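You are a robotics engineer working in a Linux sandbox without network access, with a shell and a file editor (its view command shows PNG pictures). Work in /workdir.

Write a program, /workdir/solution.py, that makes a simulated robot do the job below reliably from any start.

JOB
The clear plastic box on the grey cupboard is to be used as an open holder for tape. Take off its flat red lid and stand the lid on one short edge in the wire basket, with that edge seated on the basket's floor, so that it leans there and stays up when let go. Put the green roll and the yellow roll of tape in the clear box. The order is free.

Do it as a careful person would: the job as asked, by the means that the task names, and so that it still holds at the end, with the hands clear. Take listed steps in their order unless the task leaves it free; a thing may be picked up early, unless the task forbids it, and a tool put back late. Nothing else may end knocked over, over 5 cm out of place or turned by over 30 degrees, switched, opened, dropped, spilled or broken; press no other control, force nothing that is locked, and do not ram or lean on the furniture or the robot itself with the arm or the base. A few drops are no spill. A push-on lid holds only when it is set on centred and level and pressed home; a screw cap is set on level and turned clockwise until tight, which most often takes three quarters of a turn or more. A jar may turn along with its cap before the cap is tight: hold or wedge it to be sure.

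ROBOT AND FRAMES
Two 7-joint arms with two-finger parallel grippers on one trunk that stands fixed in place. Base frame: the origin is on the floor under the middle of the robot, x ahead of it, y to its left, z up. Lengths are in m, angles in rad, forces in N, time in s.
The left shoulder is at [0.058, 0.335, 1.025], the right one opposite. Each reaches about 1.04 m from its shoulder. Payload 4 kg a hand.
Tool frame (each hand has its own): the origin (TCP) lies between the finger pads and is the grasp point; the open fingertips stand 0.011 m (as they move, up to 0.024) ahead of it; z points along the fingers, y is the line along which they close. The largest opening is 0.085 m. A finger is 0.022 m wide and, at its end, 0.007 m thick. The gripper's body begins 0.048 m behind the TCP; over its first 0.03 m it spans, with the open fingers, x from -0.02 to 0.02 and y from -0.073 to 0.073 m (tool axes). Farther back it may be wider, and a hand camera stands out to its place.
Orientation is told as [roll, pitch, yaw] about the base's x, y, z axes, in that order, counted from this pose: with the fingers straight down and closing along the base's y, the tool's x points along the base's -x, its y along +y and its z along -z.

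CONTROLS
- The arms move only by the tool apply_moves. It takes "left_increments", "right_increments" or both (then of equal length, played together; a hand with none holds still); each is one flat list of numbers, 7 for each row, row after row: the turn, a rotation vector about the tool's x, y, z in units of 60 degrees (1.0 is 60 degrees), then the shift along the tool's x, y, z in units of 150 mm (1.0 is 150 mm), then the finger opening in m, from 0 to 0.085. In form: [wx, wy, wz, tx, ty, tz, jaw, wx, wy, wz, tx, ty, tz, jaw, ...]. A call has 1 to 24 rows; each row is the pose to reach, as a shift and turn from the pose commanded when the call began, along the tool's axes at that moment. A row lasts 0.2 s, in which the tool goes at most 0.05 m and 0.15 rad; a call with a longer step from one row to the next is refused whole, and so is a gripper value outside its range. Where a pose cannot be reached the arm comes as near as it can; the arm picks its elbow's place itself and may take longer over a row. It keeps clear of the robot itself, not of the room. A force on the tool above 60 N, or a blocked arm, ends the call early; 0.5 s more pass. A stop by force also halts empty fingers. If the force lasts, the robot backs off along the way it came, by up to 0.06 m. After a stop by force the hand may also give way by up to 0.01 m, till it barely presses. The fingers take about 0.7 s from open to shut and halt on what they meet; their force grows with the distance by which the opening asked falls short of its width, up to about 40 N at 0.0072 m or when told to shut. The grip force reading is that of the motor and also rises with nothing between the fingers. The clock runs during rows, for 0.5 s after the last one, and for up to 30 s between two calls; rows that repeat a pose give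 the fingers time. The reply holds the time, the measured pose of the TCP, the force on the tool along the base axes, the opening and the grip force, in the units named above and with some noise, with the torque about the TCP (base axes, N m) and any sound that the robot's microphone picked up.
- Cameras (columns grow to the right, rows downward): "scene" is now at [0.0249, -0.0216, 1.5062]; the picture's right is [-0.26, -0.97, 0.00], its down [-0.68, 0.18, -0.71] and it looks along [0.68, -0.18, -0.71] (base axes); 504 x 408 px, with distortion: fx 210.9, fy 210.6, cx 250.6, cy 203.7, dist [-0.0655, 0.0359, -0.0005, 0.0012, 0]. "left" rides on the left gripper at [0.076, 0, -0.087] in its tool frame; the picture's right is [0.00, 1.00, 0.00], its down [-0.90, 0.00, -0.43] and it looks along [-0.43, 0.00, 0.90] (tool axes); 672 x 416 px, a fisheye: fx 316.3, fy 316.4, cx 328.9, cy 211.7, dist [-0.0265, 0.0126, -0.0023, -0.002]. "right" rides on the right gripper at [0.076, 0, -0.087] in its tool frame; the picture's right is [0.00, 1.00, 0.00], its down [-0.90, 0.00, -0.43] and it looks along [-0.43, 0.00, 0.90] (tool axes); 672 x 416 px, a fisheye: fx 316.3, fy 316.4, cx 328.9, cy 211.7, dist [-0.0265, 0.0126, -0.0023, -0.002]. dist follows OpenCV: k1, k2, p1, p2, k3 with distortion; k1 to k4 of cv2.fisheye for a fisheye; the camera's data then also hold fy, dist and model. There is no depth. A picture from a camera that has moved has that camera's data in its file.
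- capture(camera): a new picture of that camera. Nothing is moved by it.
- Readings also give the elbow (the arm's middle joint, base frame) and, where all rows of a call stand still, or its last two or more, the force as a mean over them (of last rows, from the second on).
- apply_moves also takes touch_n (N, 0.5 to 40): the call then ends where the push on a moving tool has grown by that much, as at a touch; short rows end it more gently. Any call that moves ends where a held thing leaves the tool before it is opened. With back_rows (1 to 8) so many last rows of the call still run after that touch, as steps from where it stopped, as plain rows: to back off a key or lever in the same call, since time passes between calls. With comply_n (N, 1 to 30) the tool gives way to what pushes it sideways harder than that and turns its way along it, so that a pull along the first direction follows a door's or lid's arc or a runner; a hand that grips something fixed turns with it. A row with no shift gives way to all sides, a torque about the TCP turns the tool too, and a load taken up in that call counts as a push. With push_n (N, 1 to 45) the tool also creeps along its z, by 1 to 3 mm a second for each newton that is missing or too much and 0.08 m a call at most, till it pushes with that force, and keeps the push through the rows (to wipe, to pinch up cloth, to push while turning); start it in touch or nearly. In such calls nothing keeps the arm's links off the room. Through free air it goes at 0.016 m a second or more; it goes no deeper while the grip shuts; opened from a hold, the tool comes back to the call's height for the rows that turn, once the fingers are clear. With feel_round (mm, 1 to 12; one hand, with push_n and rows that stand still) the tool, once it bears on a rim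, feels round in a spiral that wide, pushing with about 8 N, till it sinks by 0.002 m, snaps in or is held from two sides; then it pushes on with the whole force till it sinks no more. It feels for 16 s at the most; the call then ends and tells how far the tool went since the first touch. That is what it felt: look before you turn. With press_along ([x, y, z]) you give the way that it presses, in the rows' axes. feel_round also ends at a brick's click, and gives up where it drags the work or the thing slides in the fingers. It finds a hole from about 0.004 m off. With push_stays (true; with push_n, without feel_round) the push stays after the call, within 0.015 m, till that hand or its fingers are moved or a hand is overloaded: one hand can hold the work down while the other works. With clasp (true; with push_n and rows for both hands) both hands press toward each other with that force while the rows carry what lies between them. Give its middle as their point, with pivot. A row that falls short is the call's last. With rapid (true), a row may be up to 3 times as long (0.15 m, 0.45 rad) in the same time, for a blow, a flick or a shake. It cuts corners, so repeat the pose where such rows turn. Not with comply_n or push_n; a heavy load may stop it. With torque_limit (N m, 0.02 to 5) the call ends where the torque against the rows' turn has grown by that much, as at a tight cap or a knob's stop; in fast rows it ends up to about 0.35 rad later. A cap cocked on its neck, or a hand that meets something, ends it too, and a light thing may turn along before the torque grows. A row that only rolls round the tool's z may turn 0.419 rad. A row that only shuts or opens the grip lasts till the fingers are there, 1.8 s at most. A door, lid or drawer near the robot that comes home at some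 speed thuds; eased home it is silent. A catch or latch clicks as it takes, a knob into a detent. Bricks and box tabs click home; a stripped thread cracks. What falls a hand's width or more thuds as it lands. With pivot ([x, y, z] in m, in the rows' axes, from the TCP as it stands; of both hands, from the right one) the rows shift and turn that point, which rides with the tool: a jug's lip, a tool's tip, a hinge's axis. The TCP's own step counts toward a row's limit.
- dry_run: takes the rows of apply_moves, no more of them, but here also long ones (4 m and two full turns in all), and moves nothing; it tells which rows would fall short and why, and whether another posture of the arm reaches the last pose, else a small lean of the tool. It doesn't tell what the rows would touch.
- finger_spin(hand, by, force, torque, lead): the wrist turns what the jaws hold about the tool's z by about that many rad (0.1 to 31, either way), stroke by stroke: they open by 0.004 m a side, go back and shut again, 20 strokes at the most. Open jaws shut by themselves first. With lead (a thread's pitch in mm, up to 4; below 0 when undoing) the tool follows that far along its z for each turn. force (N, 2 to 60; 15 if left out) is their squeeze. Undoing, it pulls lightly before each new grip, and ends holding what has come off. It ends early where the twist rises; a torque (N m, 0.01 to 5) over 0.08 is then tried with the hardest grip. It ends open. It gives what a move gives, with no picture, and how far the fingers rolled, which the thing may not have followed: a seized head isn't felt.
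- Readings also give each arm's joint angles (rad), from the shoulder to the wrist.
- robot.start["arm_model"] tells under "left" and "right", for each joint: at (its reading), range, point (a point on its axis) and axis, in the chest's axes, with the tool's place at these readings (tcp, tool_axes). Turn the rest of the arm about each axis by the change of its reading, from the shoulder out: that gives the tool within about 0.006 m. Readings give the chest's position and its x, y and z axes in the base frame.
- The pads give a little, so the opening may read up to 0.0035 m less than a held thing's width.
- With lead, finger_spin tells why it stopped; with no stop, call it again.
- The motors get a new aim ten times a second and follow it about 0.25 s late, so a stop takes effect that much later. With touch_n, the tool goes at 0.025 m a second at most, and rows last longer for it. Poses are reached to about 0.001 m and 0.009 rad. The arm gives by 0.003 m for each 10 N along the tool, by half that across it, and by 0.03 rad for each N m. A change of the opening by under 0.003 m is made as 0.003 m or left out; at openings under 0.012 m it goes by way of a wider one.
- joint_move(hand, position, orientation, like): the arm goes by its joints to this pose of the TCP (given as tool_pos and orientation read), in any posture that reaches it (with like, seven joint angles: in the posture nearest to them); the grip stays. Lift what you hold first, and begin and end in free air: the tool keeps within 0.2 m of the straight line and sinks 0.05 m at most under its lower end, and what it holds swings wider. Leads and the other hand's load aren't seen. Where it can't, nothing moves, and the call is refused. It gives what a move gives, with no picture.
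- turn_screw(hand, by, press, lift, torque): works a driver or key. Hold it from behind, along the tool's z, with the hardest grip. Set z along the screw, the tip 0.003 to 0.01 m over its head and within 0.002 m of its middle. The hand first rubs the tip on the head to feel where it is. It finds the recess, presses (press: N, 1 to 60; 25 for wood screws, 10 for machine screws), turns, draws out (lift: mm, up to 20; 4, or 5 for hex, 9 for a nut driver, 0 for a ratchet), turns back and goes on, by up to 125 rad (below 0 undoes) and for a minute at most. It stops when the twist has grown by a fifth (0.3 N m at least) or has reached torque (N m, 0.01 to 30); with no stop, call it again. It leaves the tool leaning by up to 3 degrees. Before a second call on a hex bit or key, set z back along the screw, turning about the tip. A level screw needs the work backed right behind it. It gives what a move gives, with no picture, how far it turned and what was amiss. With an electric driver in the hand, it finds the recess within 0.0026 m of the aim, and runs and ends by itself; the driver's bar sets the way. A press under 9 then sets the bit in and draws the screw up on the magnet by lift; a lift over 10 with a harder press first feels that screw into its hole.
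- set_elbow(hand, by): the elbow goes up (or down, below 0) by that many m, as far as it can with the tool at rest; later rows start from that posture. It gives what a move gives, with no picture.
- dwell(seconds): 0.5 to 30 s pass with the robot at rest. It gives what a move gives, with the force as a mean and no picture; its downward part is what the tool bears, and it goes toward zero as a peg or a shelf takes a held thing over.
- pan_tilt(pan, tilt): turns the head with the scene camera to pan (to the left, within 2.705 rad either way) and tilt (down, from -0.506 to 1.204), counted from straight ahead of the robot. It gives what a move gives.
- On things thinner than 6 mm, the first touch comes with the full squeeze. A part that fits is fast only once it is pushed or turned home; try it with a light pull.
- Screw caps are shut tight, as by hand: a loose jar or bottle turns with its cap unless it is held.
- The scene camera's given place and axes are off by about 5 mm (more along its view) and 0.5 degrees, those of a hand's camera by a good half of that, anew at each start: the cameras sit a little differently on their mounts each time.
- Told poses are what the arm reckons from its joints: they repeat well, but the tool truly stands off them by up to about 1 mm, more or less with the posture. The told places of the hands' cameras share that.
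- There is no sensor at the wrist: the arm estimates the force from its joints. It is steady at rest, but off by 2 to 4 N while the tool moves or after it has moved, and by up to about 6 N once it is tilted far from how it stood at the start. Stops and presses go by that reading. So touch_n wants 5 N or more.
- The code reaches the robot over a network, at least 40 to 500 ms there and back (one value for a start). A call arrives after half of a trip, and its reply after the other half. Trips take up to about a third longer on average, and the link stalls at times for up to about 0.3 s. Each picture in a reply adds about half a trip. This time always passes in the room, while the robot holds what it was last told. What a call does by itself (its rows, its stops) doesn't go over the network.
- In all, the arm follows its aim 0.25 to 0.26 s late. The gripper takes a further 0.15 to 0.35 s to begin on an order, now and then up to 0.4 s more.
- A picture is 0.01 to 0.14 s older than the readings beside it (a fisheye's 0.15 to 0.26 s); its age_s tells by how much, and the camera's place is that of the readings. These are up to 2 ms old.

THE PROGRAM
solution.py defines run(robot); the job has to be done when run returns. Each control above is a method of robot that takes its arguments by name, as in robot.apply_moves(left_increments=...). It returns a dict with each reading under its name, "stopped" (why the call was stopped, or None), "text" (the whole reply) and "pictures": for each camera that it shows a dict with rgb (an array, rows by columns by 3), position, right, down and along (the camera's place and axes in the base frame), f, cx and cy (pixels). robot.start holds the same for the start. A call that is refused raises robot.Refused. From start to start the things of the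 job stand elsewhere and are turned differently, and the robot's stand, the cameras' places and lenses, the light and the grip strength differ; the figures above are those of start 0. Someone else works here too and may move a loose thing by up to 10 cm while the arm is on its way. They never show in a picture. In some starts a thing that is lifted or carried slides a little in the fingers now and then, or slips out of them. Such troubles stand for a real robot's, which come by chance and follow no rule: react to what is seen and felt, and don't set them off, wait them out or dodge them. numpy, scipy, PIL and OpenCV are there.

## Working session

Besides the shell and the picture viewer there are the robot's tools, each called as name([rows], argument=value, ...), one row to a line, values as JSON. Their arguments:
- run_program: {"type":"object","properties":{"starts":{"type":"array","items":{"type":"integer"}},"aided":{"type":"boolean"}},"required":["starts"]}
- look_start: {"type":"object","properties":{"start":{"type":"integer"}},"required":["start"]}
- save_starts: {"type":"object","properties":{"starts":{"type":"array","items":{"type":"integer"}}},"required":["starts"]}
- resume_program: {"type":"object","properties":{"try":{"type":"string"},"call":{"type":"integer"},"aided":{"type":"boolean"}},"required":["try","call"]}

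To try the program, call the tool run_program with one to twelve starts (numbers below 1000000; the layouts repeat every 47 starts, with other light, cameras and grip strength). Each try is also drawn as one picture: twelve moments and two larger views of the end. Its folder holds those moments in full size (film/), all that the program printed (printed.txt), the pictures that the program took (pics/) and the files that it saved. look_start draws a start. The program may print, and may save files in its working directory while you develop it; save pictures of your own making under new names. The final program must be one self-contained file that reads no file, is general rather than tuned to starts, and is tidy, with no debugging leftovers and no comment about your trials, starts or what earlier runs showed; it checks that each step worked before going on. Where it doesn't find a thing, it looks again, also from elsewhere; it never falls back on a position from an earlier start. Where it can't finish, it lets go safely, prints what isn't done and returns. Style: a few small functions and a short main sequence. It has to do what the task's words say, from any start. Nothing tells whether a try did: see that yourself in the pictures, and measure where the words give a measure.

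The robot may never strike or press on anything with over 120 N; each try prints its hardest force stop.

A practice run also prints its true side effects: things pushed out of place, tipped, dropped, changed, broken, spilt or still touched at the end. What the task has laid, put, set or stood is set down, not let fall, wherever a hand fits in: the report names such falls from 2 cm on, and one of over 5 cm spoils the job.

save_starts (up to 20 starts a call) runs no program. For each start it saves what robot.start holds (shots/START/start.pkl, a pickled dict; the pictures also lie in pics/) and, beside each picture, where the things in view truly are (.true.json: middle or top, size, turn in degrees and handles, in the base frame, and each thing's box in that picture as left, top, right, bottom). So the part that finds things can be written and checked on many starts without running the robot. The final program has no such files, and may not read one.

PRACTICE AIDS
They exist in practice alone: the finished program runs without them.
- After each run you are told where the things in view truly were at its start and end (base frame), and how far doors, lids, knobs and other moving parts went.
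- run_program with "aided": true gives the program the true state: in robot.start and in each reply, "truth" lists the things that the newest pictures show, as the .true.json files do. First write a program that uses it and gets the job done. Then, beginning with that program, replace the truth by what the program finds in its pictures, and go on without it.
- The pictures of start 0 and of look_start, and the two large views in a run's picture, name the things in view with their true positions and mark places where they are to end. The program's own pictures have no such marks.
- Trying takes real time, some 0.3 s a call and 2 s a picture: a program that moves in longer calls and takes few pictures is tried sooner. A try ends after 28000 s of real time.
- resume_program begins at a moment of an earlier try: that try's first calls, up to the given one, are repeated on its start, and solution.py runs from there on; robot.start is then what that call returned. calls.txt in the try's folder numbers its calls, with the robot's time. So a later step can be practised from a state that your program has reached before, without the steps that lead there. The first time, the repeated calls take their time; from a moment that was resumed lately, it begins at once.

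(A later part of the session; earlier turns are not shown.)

```bash
cd /workdir && cat src/c_arm* src/d_robot*
```

```text
# ---------------------------------------------------------------- what the arms reach and what they would touch

SHOULDER = {"left": np.array([0.06, 0.33, 1.025]), "right": np.array([0.06, -0.33, 1.025])}
SENSE = {"left": np.array([-1, 1, 1, 1, 1, 1, 1]), "right": np.array([1, 1, -1, 1, -1, 1, -1])}
LIMITS = np.array([3.054, 2.199, 3.054, 2.53, 3.054, 2.042, 3.054])
LINKS = (0.4208, 0.3143, 0.3095)
REACH = 0.727
CAMERA = shift(0.076, 0, -0.087) @ turn("yz", -25.57, 90)

# Upright blocks in each thing's frame: middle x and y, half sizes, bottom, top, corner radius, wall thickness.
# What must not be brushed is drawn larger than it is.
BLOCKS = {"room": [(0.1425, 0.0175, 0.4875, 0.2225, -0.8, -0.005, 0, 1),  # cupboard
                   (0, -0.72, 2, 0.5, -0.8, 2, 0, 1),  # wall
                   (0.445, 0.01, 0.185, 0.105, 0, 0.15, 0, 1),  # cleaner
                   (0.255, -0.2, 0.03, 0.025, 0, 0.21, 0, 1),  # its plug
                   (0.275, -0.14, 0.025, 0.06, 0, 0.07, 0, 1)],  # its cord
          "box": [(0, 0, 0.081, 0.045, 0.05, 0.061, 0.028, 0.008), (0, 0, 0.076, 0.04, 0, 0.05, 0.024, 0.003)],
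          "lid": [(0, 0, 0.091, 0.055, -0.023, 0.006, 0.036, 1), (0, 0, 0.091, 0.031, -0.034, 0, 0, 1)],
          "basket": [(0, 0, 0.062, 0.039, 0, 0.033, 0, 1), (0, 0, 0.003, 0.038, 0, 0.061, 0, 1)],
          "green": [(0, 0, 0.031, 0.031, 0, 0.019, 0.031, 1)],
          "yellow": [(0, 0, 0.031, 0.031, 0, 0.019, 0.031, 1)]}


def joint_pair(swing, bend):
    return Rotation.from_euler("ZY", np.column_stack([swing, bend])).as_matrix()


def forward(hand, joints):
    """The tool's poses at these sets of joint angles."""
    q, tools = (joints * SENSE[hand]).T, np.array([pose(SHOULDER[hand])] * len(joints))
    for swing, bend, length in zip([*q[:6:2], q[6] + np.pi], [*q[1::2], 0 * q[6]], [*LINKS, 0]):
        tools[:, :3, :3] = tools[:, :3, :3] @ joint_pair(swing, bend)
        tools = tools @ shift(z=length)
    return tools


def to_wrist(hand, tools):
    return tools[..., :3, 3] - LINKS[2] * tools[..., :3, 2] - SHOULDER[hand]


def inverse(hand, tools, swivel=0.2, flip=1):
    """Joint angles for these poses, with the elbow swung outward by swivel (rad) and the wrist bent either way."""
    def angles(axes, vectors, sign=1):
        x, y, z = np.einsum("nij,ni->jn", axes, vectors)
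        return np.arctan2(sign * y, sign * x), sign * np.arctan2(np.hypot(x, y), z)

    axes, reach, q = np.array([np.eye(3)] * len(tools)), to_wrist(hand, tools), []
    span = norm(reach, axis=1, keepdims=True)
    along = (LINKS[0] ** 2 - LINKS[1] ** 2 + span ** 2) / (2 * span)
    outward = joint_pair(*angles(axes, reach)) @ [-np.cos(swivel), -SENSE[hand][0] * np.sin(swivel), 0]
    elbow = along * reach / span + np.sqrt(np.maximum(LINKS[0] ** 2 - along ** 2, 1e-4)) * outward
    for link, sign in ((elbow, 1), (reach - elbow, 1), (tools[:, :3, 2], flip)):
        q += angles(axes, link, sign)
        axes = axes @ joint_pair(*q[-2:])
    return np.column_stack([*q, angles(axes, -tools[:, :3, 0])[0]]) * SENSE[hand]


def reaches(hand, tools):
    bends = np.abs(inverse(hand, tools)[:, 1::2])
    return (norm(to_wrist(hand, tools), axis=1) < REACH) & (bends < LIMITS[1::2] - 0.1).all(axis=1)


def strain(hand, tools):
    """A cost that grows as poses stretch the arm or bend its joints far."""
    bends = np.abs(inverse(hand, tools)[:, 1::2]) - LIMITS[1::2]
    return 10 * np.maximum(norm(to_wrist(hand, tools), axis=1) - 0.68, 0) + 2 * np.maximum(bends + 0.6, 0).sum(axis=1)


def path(poses, step=0.045, angle=0.14):
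    """Poses along straight lines through the given ones, no farther apart than a row may go."""
    found = []
    for start, end in zip(poses, poses[1:]):
        way = difference(start, end)
        count = int(max(norm(way[:3]) / step, norm(way[3:]) / min(angle, 12 * step))) + 1
        found += [start @ nudge(way * (i + 1) / count) for i in range(count)]
    return np.array(found)


def posture(hand, poses, now):
    """Joint angles for the first pose that leave the joints the most room on the way through the others."""
    tools, rated = path([poses[0], *poses]), []
    for swivel, flip in product((0.2, 0.55, -0.15, 0.9), (1, -1)):
        q = np.unwrap(inverse(hand, tools, swivel, flip), axis=0)
        spare = min((LIMITS - np.abs(q)).min(), 0.45)
        rated.append((0.3 * abs(swivel - 0.2) + 0.04 * np.abs(q[0] - now).max() - spare, q[0]))
    return min(rated, key=lambda pair: pair[0])[1]


def tip(jaw):
    """How far the fingertips stand ahead of the TCP at that opening."""
    return np.sqrt(0.0575 ** 2 - (jaw / 2 - 0.0056) ** 2) - 0.033


def hand_balls(jaw):
    """The hand as balls (x, y, z, radius) in the tool's frame."""
    half, end = jaw / 2, tip(jaw)
    finger = [(0.0075, half + 0.0035, end - 0.0035, 0.0035), (0.005, half + 0.0065, end - 0.02, 0.0065),
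              (0.003, half + 0.011, end - 0.036, 0.011), (0.006, half + 0.018, end - 0.05, 0.014),
              (0.004, half / 2 + 0.036, end - 0.07, 0.014), (0.002, 0.051 + jaw / 10, -0.066 - jaw / 5, 0.012)]
    body = [(0, 0, z, 0.04) for z in (-0.1, -0.13)] + [(0, 0, z, 0.047) for z in (-0.18, -0.22, -0.26, -0.31)]
    body += [(0.08, 0, -0.102, 0.024), (0.058, 0.025, -0.17, 0.027), (0.058, -0.025, -0.17, 0.027),
             (-0.044, 0, -0.115, 0.017)]
    return np.vstack([np.array(finger) * [x, y, 1, 1] for x in (-1, 1) for y in (-1, 1)] + [body])


def placed(balls, where):
    return np.c_[apply(where, balls[:, :3]), balls[:, 3]]


def beyond(*gaps):
    """Signed distance to a block from the signed distances to its faces."""
    return norm(np.maximum(gaps, 0), axis=0) + np.minimum(np.max(gaps, axis=0), 0)


def clearance(tools, balls, scene, *ignored):
    """For each pose, the least distance between balls that ride with it and the things of the scene."""
    least = np.ones(len(tools))
    for name in scene.keys() - ignored:
        x, y, z = (inv(scene[name]) @ tools @ np.c_[balls[:, :3], np.ones(len(balls))].T).transpose(1, 0, 2)[:3]
        for mid_x, mid_y, half_x, half_y, low, high, radius, wall in BLOCKS[name]:
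            side = beyond(np.abs(x - mid_x) - half_x + radius, np.abs(y - mid_y) - half_y + radius) - radius
            gap = beyond(np.maximum(side, -side - wall), np.maximum(low - z, z - high))
            least = np.minimum(least, (gap - balls[:, 3]).min(axis=1))
    return least


def apart(first, second):
    """The least distance between two sets of balls."""
    return (norm(first[:, None, :3] - second[:, :3], axis=-1) - first[:, 3:] - second[:, 3]).min()


def arm_balls(hand, postures, load=NO_BALLS):
    """The arm, the open hand and its load as balls, at all these sets of joint angles."""
    tools, q, balls = forward(hand, postures), (postures * SENSE[hand]).T, np.vstack([hand_balls(OPEN), load])
    elbows = LINKS[0] * joint_pair(*q[:2])[..., 2]
    limbs = SHOULDER[hand] + np.vstack([*np.linspace(0, elbows, 7), *np.linspace(elbows, to_wrist(hand, tools), 7)])
    return np.vstack([*(placed(balls, tool) for tool in tools), np.c_[limbs, np.full(len(limbs), 0.05)]])


def parked(hand, work):
    """A posture high up and back from the place of the work."""
    bearing = heading(work - SHOULDER[hand]) + (35 if hand == "left" else -18)
    return np.array([np.radians(bearing), -0.2, 0, 1.7, 0, 1.35, 0]) * SENSE[hand]


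def routes(start, end):
    """Chains of postures in short steps from one to another: the straight one first, then ever wider detours."""
    for detour in sorted(product((0, 0.3, -0.3), (0, -0.2, -0.45), [0], (0, 0.3, -0.3), [0], [0], [0]), key=norm):
        count = max(int(np.abs(end - start)[:6].max()) + 1, 3 * any(detour))
        share = np.linspace(0, 1, count + 1)[:, None]
        yield start + share * (end - start) + np.sin(np.pi * share) * detour


def lifted(hand, tool, height, balls=hand_balls(OPEN)):
    """The pose raised until the balls are over that height, and drawn back into the arm's reach."""
    tool = shift(z=max(0, height - (apply(tool, balls[:, :3])[:, 2] - balls[:, 3]).min())) @ tool
    reach = to_wrist(hand, tool)
    allowed = np.sqrt(REACH ** 2 - reach[2] ** 2) - 0.001
    return shift(*reach[:2] * min(0, allowed / norm(reach[:2]) - 1)) @ tool


# ---------------------------------------------------------------- the robot

OVER_ALL = TOP + 0.23


class Arms:
    """The robot's controls in terms of poses, with the latest readings."""

    def __init__(self, robot):
        self.robot, self.readings, self.furniture, self.load = robot, robot.start, {}, dict.fromkeys(HANDS, NO_BALLS)
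        self.jaw, self.ordered = dict.fromkeys(HANDS, OPEN), {hand: self.tool(hand) for hand in HANDS}
        self.mount = {hand: mount_error(Picture(robot.start["pictures"][hand]), self.tool(hand)) for hand in HANDS}

    def call(self, control, **arguments):
        try:
            self.readings = getattr(self.robot, control)(**arguments)
        except self.robot.Refused as refusal:
            raise Failed(f"{control} was refused: {refusal}") from None
        if self.readings["stopped"]:
            self.ordered = {hand: self.tool(hand) for hand in HANDS}

    def tool(self, hand):
        axes = Rotation.from_euler("xyz", self.readings[f"{hand}_orientation"]).as_matrix() * [-1, 1, -1]
        return pose(self.readings[f"{hand}_tool_pos"], axes)

    def joints(self, hand):
        return np.array(self.readings[f"{hand}_joint angles"])

    def width(self, hand):
        return self.readings[f"{hand}_grip_width"]

    def force(self, hand):
        return np.array(self.readings[f"{hand}_wrist_force"])

    def balls(self, hand):
        return arm_balls(hand, self.joints(hand)[None], self.load[hand])

    def hold(self, hand, balls, where):
        """Notes that a hand holds a thing of that shape, which is now at that pose."""
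        self.load[hand] = placed(balls, inv(self.tool(hand)) @ where)

    def picture(self, camera, *screens):
        self.call("dwell", seconds=0.5)
        hands = [placed(hand_balls(self.width(hand)), self.tool(hand)) for hand in HANDS]
        picture = Picture(self.robot.capture(camera=camera)["pictures"][camera], np.vstack([*hands, *screens]))
        picture.pose = picture.pose @ self.mount.get(camera, np.eye(4))
        return picture

    def both_pictures(self, *screens):
        return [self.picture(hand, *screens) for hand in HANDS]

    def rows(self, hand, poses):
        steps = [difference(self.ordered[hand], target) for target in poses]
        rows = [[*step[3:] / np.radians(60), *step[:3] / 0.15, self.jaw[hand]] for step in steps]
        return {f"{hand}_increments": np.ravel(rows).tolist()}

    def grip(self, hand, *openings):
        """Drives the fingers to each opening in turn and tells where they halted."""
        self.load[hand] = NO_BALLS
        for self.jaw[hand] in openings:
            self.call("apply_moves", **self.rows(hand, [self.ordered[hand]] * 2))
        return self.width(hand)

    def last_order(self, hand, poses):
        """The pose that the arm keeps aiming at after a call that was to lead it along these poses."""
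        if "on the row's line" in self.readings["text"]:
            line = path(poses, 0.0005)
            return line[norm(difference(self.tool(hand), line) * [1, 1, 1, 0.05, 0.05, 0.05], axis=1).argmin()]
        return self.tool(hand) if self.readings["stopped"] or "out of reach" in self.readings["text"] else poses[-1]

    def can_go(self, hand, target):
        """Whether the arm can follow the straight line to a pose."""
        return "in reach" in self.robot.dry_run(**self.rows(hand, path([self.ordered[hand], target], 0.2, 0.3)))["text"]

    def feel(self, hand, *targets, step=0.025, **limits):
        """Goes through the poses on straight lines and tells whether something stopped the hand."""
        poses = path([self.ordered[hand], *targets], step)
        room = clearance(np.array([self.ordered[hand], *poses]), hand_balls(self.width(hand)), self.furniture)
        require(limits or room.min() > min(room[0], 0) - 0.002, f"the {hand} hand would run into the furniture")
        for part in np.array_split(poses, -(-len(poses) // 22)):
            start = self.ordered[hand]
            self.call("apply_moves", **self.rows(hand, part), **limits)
            self.ordered[hand] = self.last_order(hand, [start, *part])
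            if self.readings["stopped"] or not near(self.ordered[hand], part[-1], 0.004, 2):
                return True
        return False

    def move(self, hand, *targets, **options):
        if self.feel(hand, *targets, **options) or not near(self.tool(hand), targets[-1], 0.008, 4):
            raise Failed(f"the {hand} hand did not get there: {self.readings['stopped'] or 'out of reach'}")

    def route(self, hand, scene, end):
        """Postures that lead to a last one, clear of all things and of the other arm."""
        def room(postures):
            balls = arm_balls(hand, postures, self.load[hand])
            return min(clearance(pose()[None], balls, scene)[0], apart(balls, other) / 2, 0.035)

        other, rated = self.balls(OTHER[hand]), []
        at_start, at_end = room(self.joints(hand)[None]), room(end[None])
        for chain in routes(self.joints(hand), end) if at_end > 0.005 else ():
            free = room(np.vstack(np.linspace(chain[:-1], chain[1:], 10)))
            if free > min(at_start, at_end) - 0.003:
                return chain[1:]
            if free > 0.005:
                rated.append((-free, chain[1:]))
        return cheapest(rated, f"the {hand} arm finds no free way")[0]

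    def swing(self, hand, scene, target, like):
        """Moves an arm by its joints to a pose in that posture; on a straight line where the robot refuses that."""
        chain = self.route(hand, scene, like)
        for joints, tool in zip(chain, [*forward(hand, chain)[:-1], target]):
            angles = Rotation.from_matrix(tool[:3, :3] * [-1, 1, -1]).as_euler("xyz").tolist()
            try:
                self.call("joint_move", hand=hand, position=tool[:3, 3].tolist(), orientation=angles, like=joints.tolist())
            except Failed:
                self.move(hand, tool)
            self.ordered[hand] = tool if near(tool, self.tool(hand), 0.003, 1) else self.tool(hand)
            require(not self.readings["stopped"], f"the {hand} arm was stopped")

    def aloft(self, hand, tool):
        """The pose raised, with the hand's load, over all things and drawn clear of the wall."""
        balls = np.vstack([hand_balls(OPEN), self.load[hand]])
        high = lifted(hand, tool, OVER_ALL, balls)
        for room in self.furniture.values():
            high = shift(*room[:2, 1] * max(0, 0.03 - clearance(high[None], balls, self.furniture)[0])) @ high
        return high

    def rise(self, hand):
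        high = self.aloft(hand, self.tool(hand))
        if not near(high, self.tool(hand), 0.005):
            self.move(hand, high)

    def travel(self, hand, scene, target, *later, jaw=OPEN):
        """Takes an empty hand over all things to a pose, in a posture that also suits the later poses."""
        high = self.aloft(hand, target)
        self.rise(hand)
        self.swing(hand, scene, high, posture(hand, [high, target, *later], self.joints(hand)))
        if jaw != self.jaw[hand]:
            self.grip(hand, jaw)
        self.move(hand, target)

    def carry(self, hand, scene, target, *later):
        """Takes a held thing to a pose by the lowest free way."""
        balls = np.vstack([hand_balls(0.02), self.load[hand]])
        for height in np.arange(TOP + 0.03, OVER_ALL + 0.01, 0.02):
            way = [lifted(hand, tool, height, balls) for tool in (self.tool(hand), target)]
            if clearance(path(way, 0.02), balls, scene).min() > 0.015:
                break
        self.move(hand, way[0])
        if clearance(path(way, 0.02), balls, self.furniture).min() < 0.002 or not self.can_go(hand, way[1]):
            high = self.aloft(hand, way[1])
            self.rise(hand)
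            self.swing(hand, scene, high, posture(hand, [high, target, *later], self.joints(hand)))
        self.move(hand, way[1], target)
        self.raise_elbow(hand)

    def raise_elbow(self, hand):
        """Brings the elbow up again if it has swung aside on a long straight way."""
        sunk = LINKS[0] * (np.cos(inverse(hand, self.tool(hand)[None])[0, 1]) - np.cos(self.joints(hand)[1]))
        if sunk > 0.03:
            self.call("set_elbow", hand=hand, by=float(sunk) + 0.05)
            note("EV", "elbow%.0f" % (1e3 * sunk))  #D

    def rest(self, hand, scene, work=None):
        joints = parked(hand, scene["room"][:3, 3] if work is None else work)
        if np.abs(joints - self.joints(hand)).max() > 0.3:
            self.rise(hand)
            self.swing(hand, scene, forward(hand, joints[None])[0], joints)

    def draw_back(self, hand):
        """Opens the fingers a little and draws them clear of what lies between them."""
        if self.jaw[hand] < OPEN:
            self.grip(hand, min(max(self.width(hand), 0.015) + 0.015, OPEN))
        if self.tool(hand)[2, 3] < OVER_ALL:
            self.feel(hand, self.tool(hand) @ BACK, step=0.005, touch_n=15)

    def let_go(self, hand, scene):
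        """Frees a hand and parks its arm, as far as it can."""
        self.draw_back(hand)
        with suppress(Failed):
            self.rest(hand, scene)
        self.grip(hand, OPEN)

    def set_down(self, hand):
        """Lowers what a hand holds until it rests."""
        if self.jaw[hand] == 0 and self.width(hand) > 0.002:
            self.feel(hand, shift(z=TOP - self.tool(hand)[2, 3]) @ self.tool(hand), step=0.005, touch_n=7)
```

```bash
cd /workdir && cat src/e_look* src/f_rolls* src/h_main*
```

```text
# ---------------------------------------------------------------- finding things

# How far a thing's place (m) and turn (rad) may be off a guess.
LEVEL = np.array([0.02, 0.02, 1e-5, 1e-5, 1e-5, 0.2])
IN_HAND = np.array([0.01, 0.01, 0.001, 0.02, 0.02, 0.2])
LOOSE = np.array([0.01, 0.01, 0.01, 0.2, 0.2, 0.2])
ANYHOW = np.array([0.03, 0.03, 0.03, 0.6, 0.6, 0.6])
SPINS = np.array([turn("z", yaw) for yaw in range(0, 360, 10)])
TUMBLES = np.array([turn("zyx", *angles) for angles in product(range(0, 180, 10), range(-80, 81, 20), range(0, 360, 20))])
FROM_ABOVE = np.array([1, 1, 0, 1])
CUPBOARD = ((-0.34, -0.2, -0.01), (0.63, 0.22, 0.3))  # where on its top the middle of a thing can be
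# The places on the cupboard that the left and the right hand look at, first and when something is not found.
SIGHTS = (((0.07, 0.08, 0), (-0.24, 0.08, 0)), ((0.18, 0.16, 0), (-0.12, -0.06, 0)), ((0.04, -0.05, 0), (-0.3, 0.16, 0)))


def look_at(arms, scene, hand, target, distance, liking=None):
    """Brings a hand's camera to the best liked viewpoint, by default a steep one, at which the arms do not cross."""
    bearing, other = heading(target - SHOULDER[hand]), arms.balls(OTHER[hand]) * FROM_ABOVE
    views = np.array(list(product(range(-95, 96, 5), range(25, 76, 10), (0, 0.05, 0.1, 0.2, 0.3, 0.45))))
    tools = np.array([pose(target) @ aim(bearing + yaw, pitch, 90) @ shift(z=-distance - more) @ inv(CAMERA)
                      for yaw, pitch, more in views])
    rating = [liking(tool @ CAMERA) for tool in tools] if liking else -np.abs(views - [0, 65, 0]) @ [0.004, 0.02, 0]
    free = reaches(hand, tools) & (clearance(tools, hand_balls(OPEN), scene) > 0.04)
    gaps = np.zeros(len(tools))
    for i in np.flatnonzero(free):
        postures = inverse(hand, np.array([tools[i], lifted(hand, tools[i], OVER_ALL)]))
        gaps[i] = min(0.06, apart(arm_balls(hand, postures) * FROM_ABOVE, other))
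    for i in [i for i in np.argsort(4 * views[:, 2] - rating - 15 * gaps) if gaps[i] > 0.02][:46:15]:
        note("VIEW", views[i], rating[i], gaps[i])  #D
        with suppress(Failed):
            return arms.travel(hand, scene, tools[i])
    raise Failed("there is no free viewpoint")


def best_fit(fits, least):
    """Of (pose, match) pairs, the pose that matches best, or None if none matches well enough."""
    found, match = max(fits, key=lambda fit: fit[1], default=(None, 0))
    note("fit", traceback.extract_stack()[-2].name, float(match), found is not None and (found[:3, 3], round(heading(found[:, 0]), 1), found[2, :3].round(2)))  #D
    return found if match > least else None


def spot(pictures, colour, parts, rests, spread, allowed, least=0.6):
    """The pose of a thing of that colour that lies about as in one of the rests, at an allowed place; or None."""
    corners, fits = np.vstack(parts), []
    for picture in pictures:
        for outline, rest in product(picture.outlines(colour), rests):
            ground = picture.on_level(outline, TOP + apply(rest, corners)[:, 2].mean())
            middle, sides, yaw = cv2.minAreaRect(ground[:, :2].astype(np.float32))
            if 0.6 < max(sides) / np.ptp(corners[:, 0]) < 2 and allowed(np.r_[middle, TOP]):
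                guess = flat(middle, yaw + 90 * (sides[1] > sides[0])) @ rest
                fits.append(fit_outline([(picture, outline)], parts, guess, spread))
    return best_fit(fits, least)


def follow(pictures, colour, parts, guess, spread):
    """The pose of a thing of that colour near a guess, or None."""
    views, size = [], np.ptp(np.vstack(parts))
    for picture in pictures:
        to = guess[:3, 3] - picture.pose[:3, 3]
        close = [outline for outline in picture.outlines(colour)
                 if np.median(norm(np.cross(picture.rays(outline), to), axis=1)) < 0.8 * size]
        views += [(picture, outline) for outline in sorted(close, key=area)[-1:]]
    return best_fit([fit_outline(views, parts, guess, spread)], 0.5)


def box_under(lid):
    """The pose of the box that a lid sits on, with its y toward the robot."""
    return flat(lid[:3, 3], heading(lid[:, 0]) + 180 * (lid[:2, 1] @ lid[:2, 3] > 0))


def find_room(arms):
    """The cupboard's frame, which the closed box marks: from the first pictures or else from a sweep of the head."""
    pictures = map(Picture, arms.robot.start["pictures"].values())
    for pan in (0, 0.7, -0.7, None):
        lid = spot(pictures, "red", LID, [LID_ON_BOX], LEVEL, lambda place: norm(place[:2]) < 1.2, 0.55)
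        if lid is not None:
            return box_under(lid)
        require(pan is not None, "the box with the red lid is nowhere to be seen")
        for hand in HANDS:
            arms.rest(hand, {}, 0.8 * np.array([np.cos(pan), np.sin(pan), 1]))
        arms.call("pan_tilt", pan=pan, tilt=0.75)
        pictures = [arms.picture("scene"), *arms.both_pictures()]


def is_closed(scene):
    return "lid" in scene and "box" in scene and any(
        near(scene["lid"] @ half, scene["box"] @ LID_ON_BOX, 0.008, 4) for half in HALVES)


def is_standing(scene):
    if "lid" not in scene or "basket" not in scene:
        return False
    foot = min(apply(inv(scene["basket"]) @ scene["lid"], [[0.085, 0, 0], [-0.085, 0, 0]]), key=lambda end: end[2])
    return abs(scene["lid"][2, 0]) > 0.85 and inside(((-0.057, -0.034, 0), (0.057, 0.034, 0.028)), foot)


def is_stored(scene, colour):
    return colour in scene and "box" in scene and inside(
        ((-0.07, -0.035, 0), (0.07, 0.035, 0.045)), apply(inv(scene["box"]) @ scene[colour], [0, 0, 0.0095]))


def on_cupboard(room, place):
    return inside(CUPBOARD, apply(inv(room), place)) and not inside(CLEANER, apply(inv(room), place), 0.01)


def find_roll(pictures, room, colour):
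    """The pose of a roll that lies level on the cupboard, or else anyhow; or None."""
    allowed, leans = partial(on_cupboard, room), [shift(z=0.03) @ turn("x", angle) for angle in (0, 60, -60)]
    roll = spot(pictures, colour, ROLL, [np.eye(4)], LEVEL, allowed)
    if roll is None:
        roll = spot(pictures, colour, ROLL, leans, ANYHOW, allowed, 0.5)
        roll = roll if roll is None else follow(pictures, colour, ROLL, roll, ANYHOW)
    return roll if roll is None or roll[2, 2] > 0 else roll @ shift(z=0.019) @ FLIP


def find_lid(pictures, room):
    """The lid's pose, however it lies, from its outlines in two pictures; or None."""
    views, across, misfit = [], [], 0
    for picture in pictures:
        outlines = [outline for outline in picture.outlines("red")
                    if any(on_cupboard(room, place) for place in picture.on_level(outline[::10], TOP + 0.04))]
        if not outlines:
            return None
        views.append((picture, max(outlines, key=area)))
        ray = picture.rays(cv2.minAreaRect(views[-1][1].astype(np.float32))[0])
        across.append(np.eye(3) - np.outer(ray, ray))
    middle = np.linalg.solve(sum(across), sum(part @ picture.pose[:3, 3] for part, picture in zip(across, pictures)))
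    guesses = pose(middle) @ TUMBLES @ shift(z=0.01)
    corners, ways = np.array([apply(guess, np.vstack(LID)) for guess in guesses]), SPINS[:18, :2, 0].T
    for picture, outline in views:
        misfit += np.abs(np.ptp(picture.pixels(corners) @ ways, axis=1) - np.ptp(outline @ ways, axis=0)).sum(axis=1)
    ranked = guesses[misfit.argsort()]
    starts = [*ranked[ranked[:, 2, 2] > 0][:4], *ranked[ranked[:, 2, 2] <= 0][:4]]
    return best_fit([fit_outline(views, LID, start, ANYHOW) for start in starts], 0.6)


def find_closed_lid(pictures, room):
    """The lid's pose if both pictures show it sitting on the box, or None."""
    lid = spot(pictures, "red", LID, [LID_ON_BOX], LEVEL, partial(on_cupboard, room), 0.8)
    checked = None if lid is None else follow(pictures, "red", LID, lid, LOOSE)
    return lid if checked is not None and near(checked, lid, 0.015, 4) else None


def spot_all(pictures, scene):
    """The poses of the job's things in the pictures; None for those that are not found."""
    room, lid = scene["room"], find_closed_lid(pictures, scene["room"])
    box = None if lid is None else box_under(lid)
    if "box" not in scene:
        room = box if box is not None and near(box, room, 0.045, 8) else room
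    elif box is None:
        lid = follow(pictures, "red", LID, scene["lid"], LOOSE) if is_standing(scene) else None
        lid = find_lid(pictures, room) if lid is None else lid
        box = best_fit([fit_rim(pictures, scene["box"])], 0.45)
    basket = best_fit([fit_basket(pictures[0], basket_guess(pictures[0], room))], 1)
    found = dict(room=room, lid=lid, box=box, basket=basket, **{name: find_roll(pictures, room, name) for name in ROLLS})
    for name in scene.keys() if lid is not None else ():
        if norm(lid[:2, 3] - scene[name][:2, 3]) < 0.09 and (found[name] is None or name == "basket"):
            found[name] = scene[name]  # the lid hides it
    return found


def survey(arms, scene):
    """Looks over the cupboard with both hands, from other places too if need be, and brings the scene up to date."""
    missing = set(BLOCKS)
    for sights in SIGHTS:
        for hand, sight in zip(HANDS[::-1], sights[::-1]):
            look_at(arms, scene, hand, apply(scene["room"], sight), 0.38)
        for name, found in spot_all(arms.both_pictures(), scene).items():
            if found is not None and name in missing:
                scene[name] = found
                missing.remove(name)
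        arms.furniture = {"room": scene["room"]}
        note_scene(scene, missing)  #D
        if not missing:
            return
    raise Failed("not found: " + ", ".join(sorted(missing)))

# ---------------------------------------------------------------- the rolls

ROLL_BALLS = np.array([[0.0215 * np.cos(a), 0.0215 * np.sin(a), 0.0095, 0.0095] for a in np.arange(8) * np.pi / 4])
HOVER = shift(z=0.08)


def hover(hand, tool):
    return lifted(hand, HOVER @ tool, 0)


def roll_grips():
    """Grips on a roll, by its wall or across it: the tool's pose, the opening before, the width and a cost."""
    for tilt in range(0, 65, 8):
        lean = np.radians(tilt)
        height = 0.003 + 0.011 * np.sin(lean)
        ahead = (0.011 / np.cos(lean) - 0.011 * np.cos(lean) + (0.019 - height) * np.tan(lean)) / 2
        kinds = [(ahead, side * 0.0213, 0.038, 0.019) for side in (1, -1) if tilt < 35] + [(0.004, 0, OPEN, 0.062)]
        for x, y, opening, width in kinds:
            yield shift(x, y, height) @ aim(0, 90 - tilt) @ shift(z=-tip(width)), opening, width, 2 * lean ** 2


def room_for(hand, tools, jaw, scene, *ignored):
    """The clearance of poses that are approached from above; -1 for those out of reach."""
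    room = np.full(len(tools), -1.0)
    bearing = heading(tools[:, :3, 3].mean(axis=0) - SHOULDER[hand])
    able = (norm(to_wrist(hand, tools), axis=1) < REACH) & (tools[:, :3, 0] @ turn("z", bearing)[:3, 0] > -0.3)
    if able.any():
        able[able] = reaches(hand, tools[able]) & reaches(hand, shift(z=0.06) @ tools[able])
        room[able] = np.minimum(*(clearance(shift(z=z) @ tools[able], hand_balls(jaw), scene, *ignored)
                                  for z in (0, 0.05)))
    return room


def roll_plans(scene, colour, goals, costs):
    """Ways to take a roll to one of the goals: cost, hand, grip, opening, width and the two tool poses."""
    goals, costs = (goals[:, None] @ SPINS).reshape(-1, 4, 4), np.repeat(costs, len(SPINS))
    for hand, (grip, opening, width, cost) in product(HANDS, roll_grips()):
        picks, places = scene[colour] @ SPINS @ grip, goals @ grip
        at_pick = np.minimum(room_for(hand, picks, opening, scene, colour), 0.007)
        if at_pick.max() > 0.002 and len(places):
            at_place = np.minimum(room_for(hand, places, width + 0.01, scene, colour), 0.006)
            pick = (200 * at_pick - norm(to_wrist(hand, picks), axis=1)).argmax()
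            total = np.where(at_place > 0, cost + costs - 200 * (at_place + at_pick[pick]), np.inf)
            if at_place.max() > 0:
                yield total.min(), hand, grip, opening, width, picks[pick], places[total.argmin()]


def plans_to_store(scene, colour):
    """Plans that set a roll, level or leaning, on the box's floor, far end first, or else on the other roll."""
    leans = [turn("xy", across, along) for across, along in product(range(-16, 17, 8), range(-24, 25, 6))]
    for floor in (0.004, 0.023):
        goals = np.array([scene["box"] @ shift(x, 0, floor + 0.031 * norm(lean[:2, 2])) @ lean
                          for x in (0.036, -0.036) for lean in leans])
        goals = goals[clearance(goals, ROLL_BALLS, scene, colour, "box", "lid") > -0.003]
        costs = 30 * (goals[:, 2, 3] - TOP) - 10 * apply(inv(scene["box"]), goals[:, :3, 3])[:, 0]
        plans = list(roll_plans(scene, colour, goals, costs))
        if plans or not any(is_stored(scene, other) for other in ROLLS):
            break
    return plans


def plans_to_set_aside(scene, colour):
    """Plans that put a roll on a free place of the cupboard where it is out of the way and easy to reach."""
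    goals = np.array([scene["room"] @ shift(x, y) for x in np.arange(-0.29, -0.03, 0.04) for y in (-0.14, 0.14, 0.18)])
    goals = goals[[not blocks_hold({**scene, colour: goal}, colour, 0.02) for goal in goals]]
    free = clearance(goals, ROLL_BALLS, scene, "room")
    costs = norm(goals[:, :3, 3] - scene[colour][:3, 3], axis=1) - 10 * np.minimum(free, 0.08)
    return roll_plans(scene, colour, goals[free > 0.02], costs[free > 0.02])


def pick_roll(arms, scene, colour, hand, opening, width, pick):
    """From above the roll: looks at it once more, goes down and grips it."""
    roll = follow([arms.picture(hand)], colour, ROLL, scene[colour], LEVEL)
    require(roll is not None and near(roll, scene[colour], 0.01), f"the {colour} roll is no longer there")
    pick = shift(*roll[:3, 3] - scene[colour][:3, 3]) @ pick
    arms.grip(hand, opening)
    arms.move(hand, shift(z=0.05) @ pick, pick, step=0.005, touch_n=10)
    require(abs(arms.grip(hand, 0) - width) < 0.006, f"the fingers missed the {colour} roll")
    arms.hold(hand, ROLL_BALLS, scene.pop(colour))


def sight_box(arms, scene, hand):
    """The open box as the hand over it sees it, or else the other hand; None if neither does."""
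    box = best_fit([fit_rim([arms.picture(hand)], scene["box"])], 0.3)
    if box is None or not near(box, scene["box"], 0.012, 6):
        look_at(arms, scene, OTHER[hand], scene["box"][:3, 3], 0.35)
        box = best_fit([fit_rim([arms.picture(OTHER[hand])], scene["box"])], 0.3)
        arms.rest(OTHER[hand], scene)
    return box


def lower_roll(arms, hand, place):
    """Tells whether the held roll comes down to about that place."""
    arms.feel(hand, shift(z=0.06) @ place, place, step=0.005, touch_n=8)
    return near(arms.tool(hand), place, 0.022)


def move_roll(arms, scene, colour, plans):
    """Carries out the cheapest plan. If the box has moved or the roll does not go in, it goes back to where it lay."""
    hand, grip, opening, width, pick, place = cheapest(plans, f"the {colour} roll is out of reach")
    note("roll plan", colour, hand, width, pick[2, 2], place[2, 2], (inv(scene["box"]) @ place @ inv(grip))[:3, 2:].T.ravel())  #D
    into_box = is_stored({**scene, colour: place @ inv(grip)}, colour)
    arms.rest(OTHER[hand], scene)
    arms.travel(hand, scene, hover(hand, pick), pick, HOVER @ pick, HOVER @ place, place)
    pick_roll(arms, scene, colour, hand, opening, width, pick)
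    arms.carry(hand, scene, hover(hand, place), place)
    box = sight_box(arms, scene, hand) if into_box else scene["box"]
    require(abs(arms.width(hand) - width) < 0.006, f"the {colour} roll slipped")
    unmoved = box is not None and near(box, scene["box"], 0.015, 8)
    note("EV", unmoved and "b%.0f" % (1e3 * norm(difference(box, scene["box"])[:3])))  #D
    if not (unmoved and lower_roll(arms, hand, box @ inv(scene["box"]) @ place)):
        note("EV putback")  #D
        arms.carry(hand, scene, hover(hand, pick), pick)
        lower_roll(arms, hand, pick)
    arms.grip(hand, width + 0.003, width + 0.012)
    place = arms.tool(hand)
    scene[colour] = place @ inv(grip)
    arms.move(hand, shift(z=0.06) @ place, hover(hand, place), step=0.01)
    arms.rest(hand, scene)
    arms.grip(hand, OPEN)


# ---------------------------------------------------------------- the job

def undone(scene):
    """The parts of the job that the scene does not show as done."""
    rolls = [f"the {colour} roll is not in the box" for colour in ROLLS if not is_stored(scene, colour)]
    return rolls if is_standing(scene) else ["the lid is not standing in the basket", *rolls]


def set_aside(arms, scene, homes, colour):
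    if any(plans_to_set_aside(scene, colour)):
        move_roll(arms, scene, colour, plans_to_set_aside(scene, colour))
    else:
        shove(arms, scene, homes, lambda moved: plans_to_set_aside(moved, colour))


def open_box(arms, scene, homes):
    """Takes the lid to the basket, or does one thing that has to come before that."""
    for colour in ROLLS:
        if blocks_hold(scene, colour):
            return set_aside(arms, scene, homes, colour)
    for plans in (plans_to_open, plans_to_stand):
        if not any(plans(scene)):
            return shove(arms, scene, homes, plans)
    box = place_for_box(scene, homes["box"])
    way = cheapest(plans_to_stand(scene), "the basket is out of reach")[-1]
    for colour in ROLLS:
        if not plans_to_store({**scene, "box": box, "lid": scene["basket"] @ way[-1]}, colour):
            return set_aside(arms, scene, homes, colour)
    return place_lid(arms, scene, *take_off_lid(arms, scene, box))


def recover_lid(arms, scene, homes):
    """Takes a fallen lid to the basket, or first moves what keeps the hands from that."""
    scene["lid"] = on_table(scene["lid"])
    for colour in ROLLS:
        if not any(plans_to_pick(scene)) and any(plans_to_pick(scene, colour)):
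            return set_aside(arms, scene, homes, colour)
    if not any(plans_to_stand(scene)):
        return shove(arms, scene, homes, plans_to_stand)
    return place_lid(arms, scene, *pick_lid(arms, scene))


def store_roll(arms, scene, homes):
    """Puts a roll in the box, or first brings one into reach."""
    outside = [colour for colour in ROLLS if not is_stored(scene, colour)]
    for colour in outside:
        plans = plans_to_store(scene, colour)
        if plans:
            return move_roll(arms, scene, colour, plans)
    return set_aside(arms, scene, homes, outside[0])


def next_step(arms, scene, homes):
    if is_standing(scene):
        store_roll(arms, scene, homes)
    elif is_closed(scene):
        open_box(arms, scene, homes)
    else:
        recover_lid(arms, scene, homes)


def free_hands(arms, scene):
    """Sets down whatever the hands hold and takes them clear."""
    for hand in HANDS if scene else ():
        with suppress(Failed):
            arms.set_down(hand)
            arms.let_go(hand, scene)


def run(robot):
    arms, scene, homes, troubles = Arms(robot), {}, {}, []
    for _ in range(20):
        try:
            scene = scene or {"room": find_room(arms)}
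            survey(arms, scene)
            homes = homes or dict(scene)
            if not undone(scene):
                break
            next_step(arms, scene, homes)
        except Failed as trouble:
            print("Trouble:", trouble)
            note("TROUBLE", trouble)  #D
            troubles.append(str(trouble))
            free_hands(arms, scene)
            if troubles.count(str(trouble)) > 2:
                break
    print("Not done: " + "; ".join(undone(scene)) if undone(scene) else "The job is done.")
```

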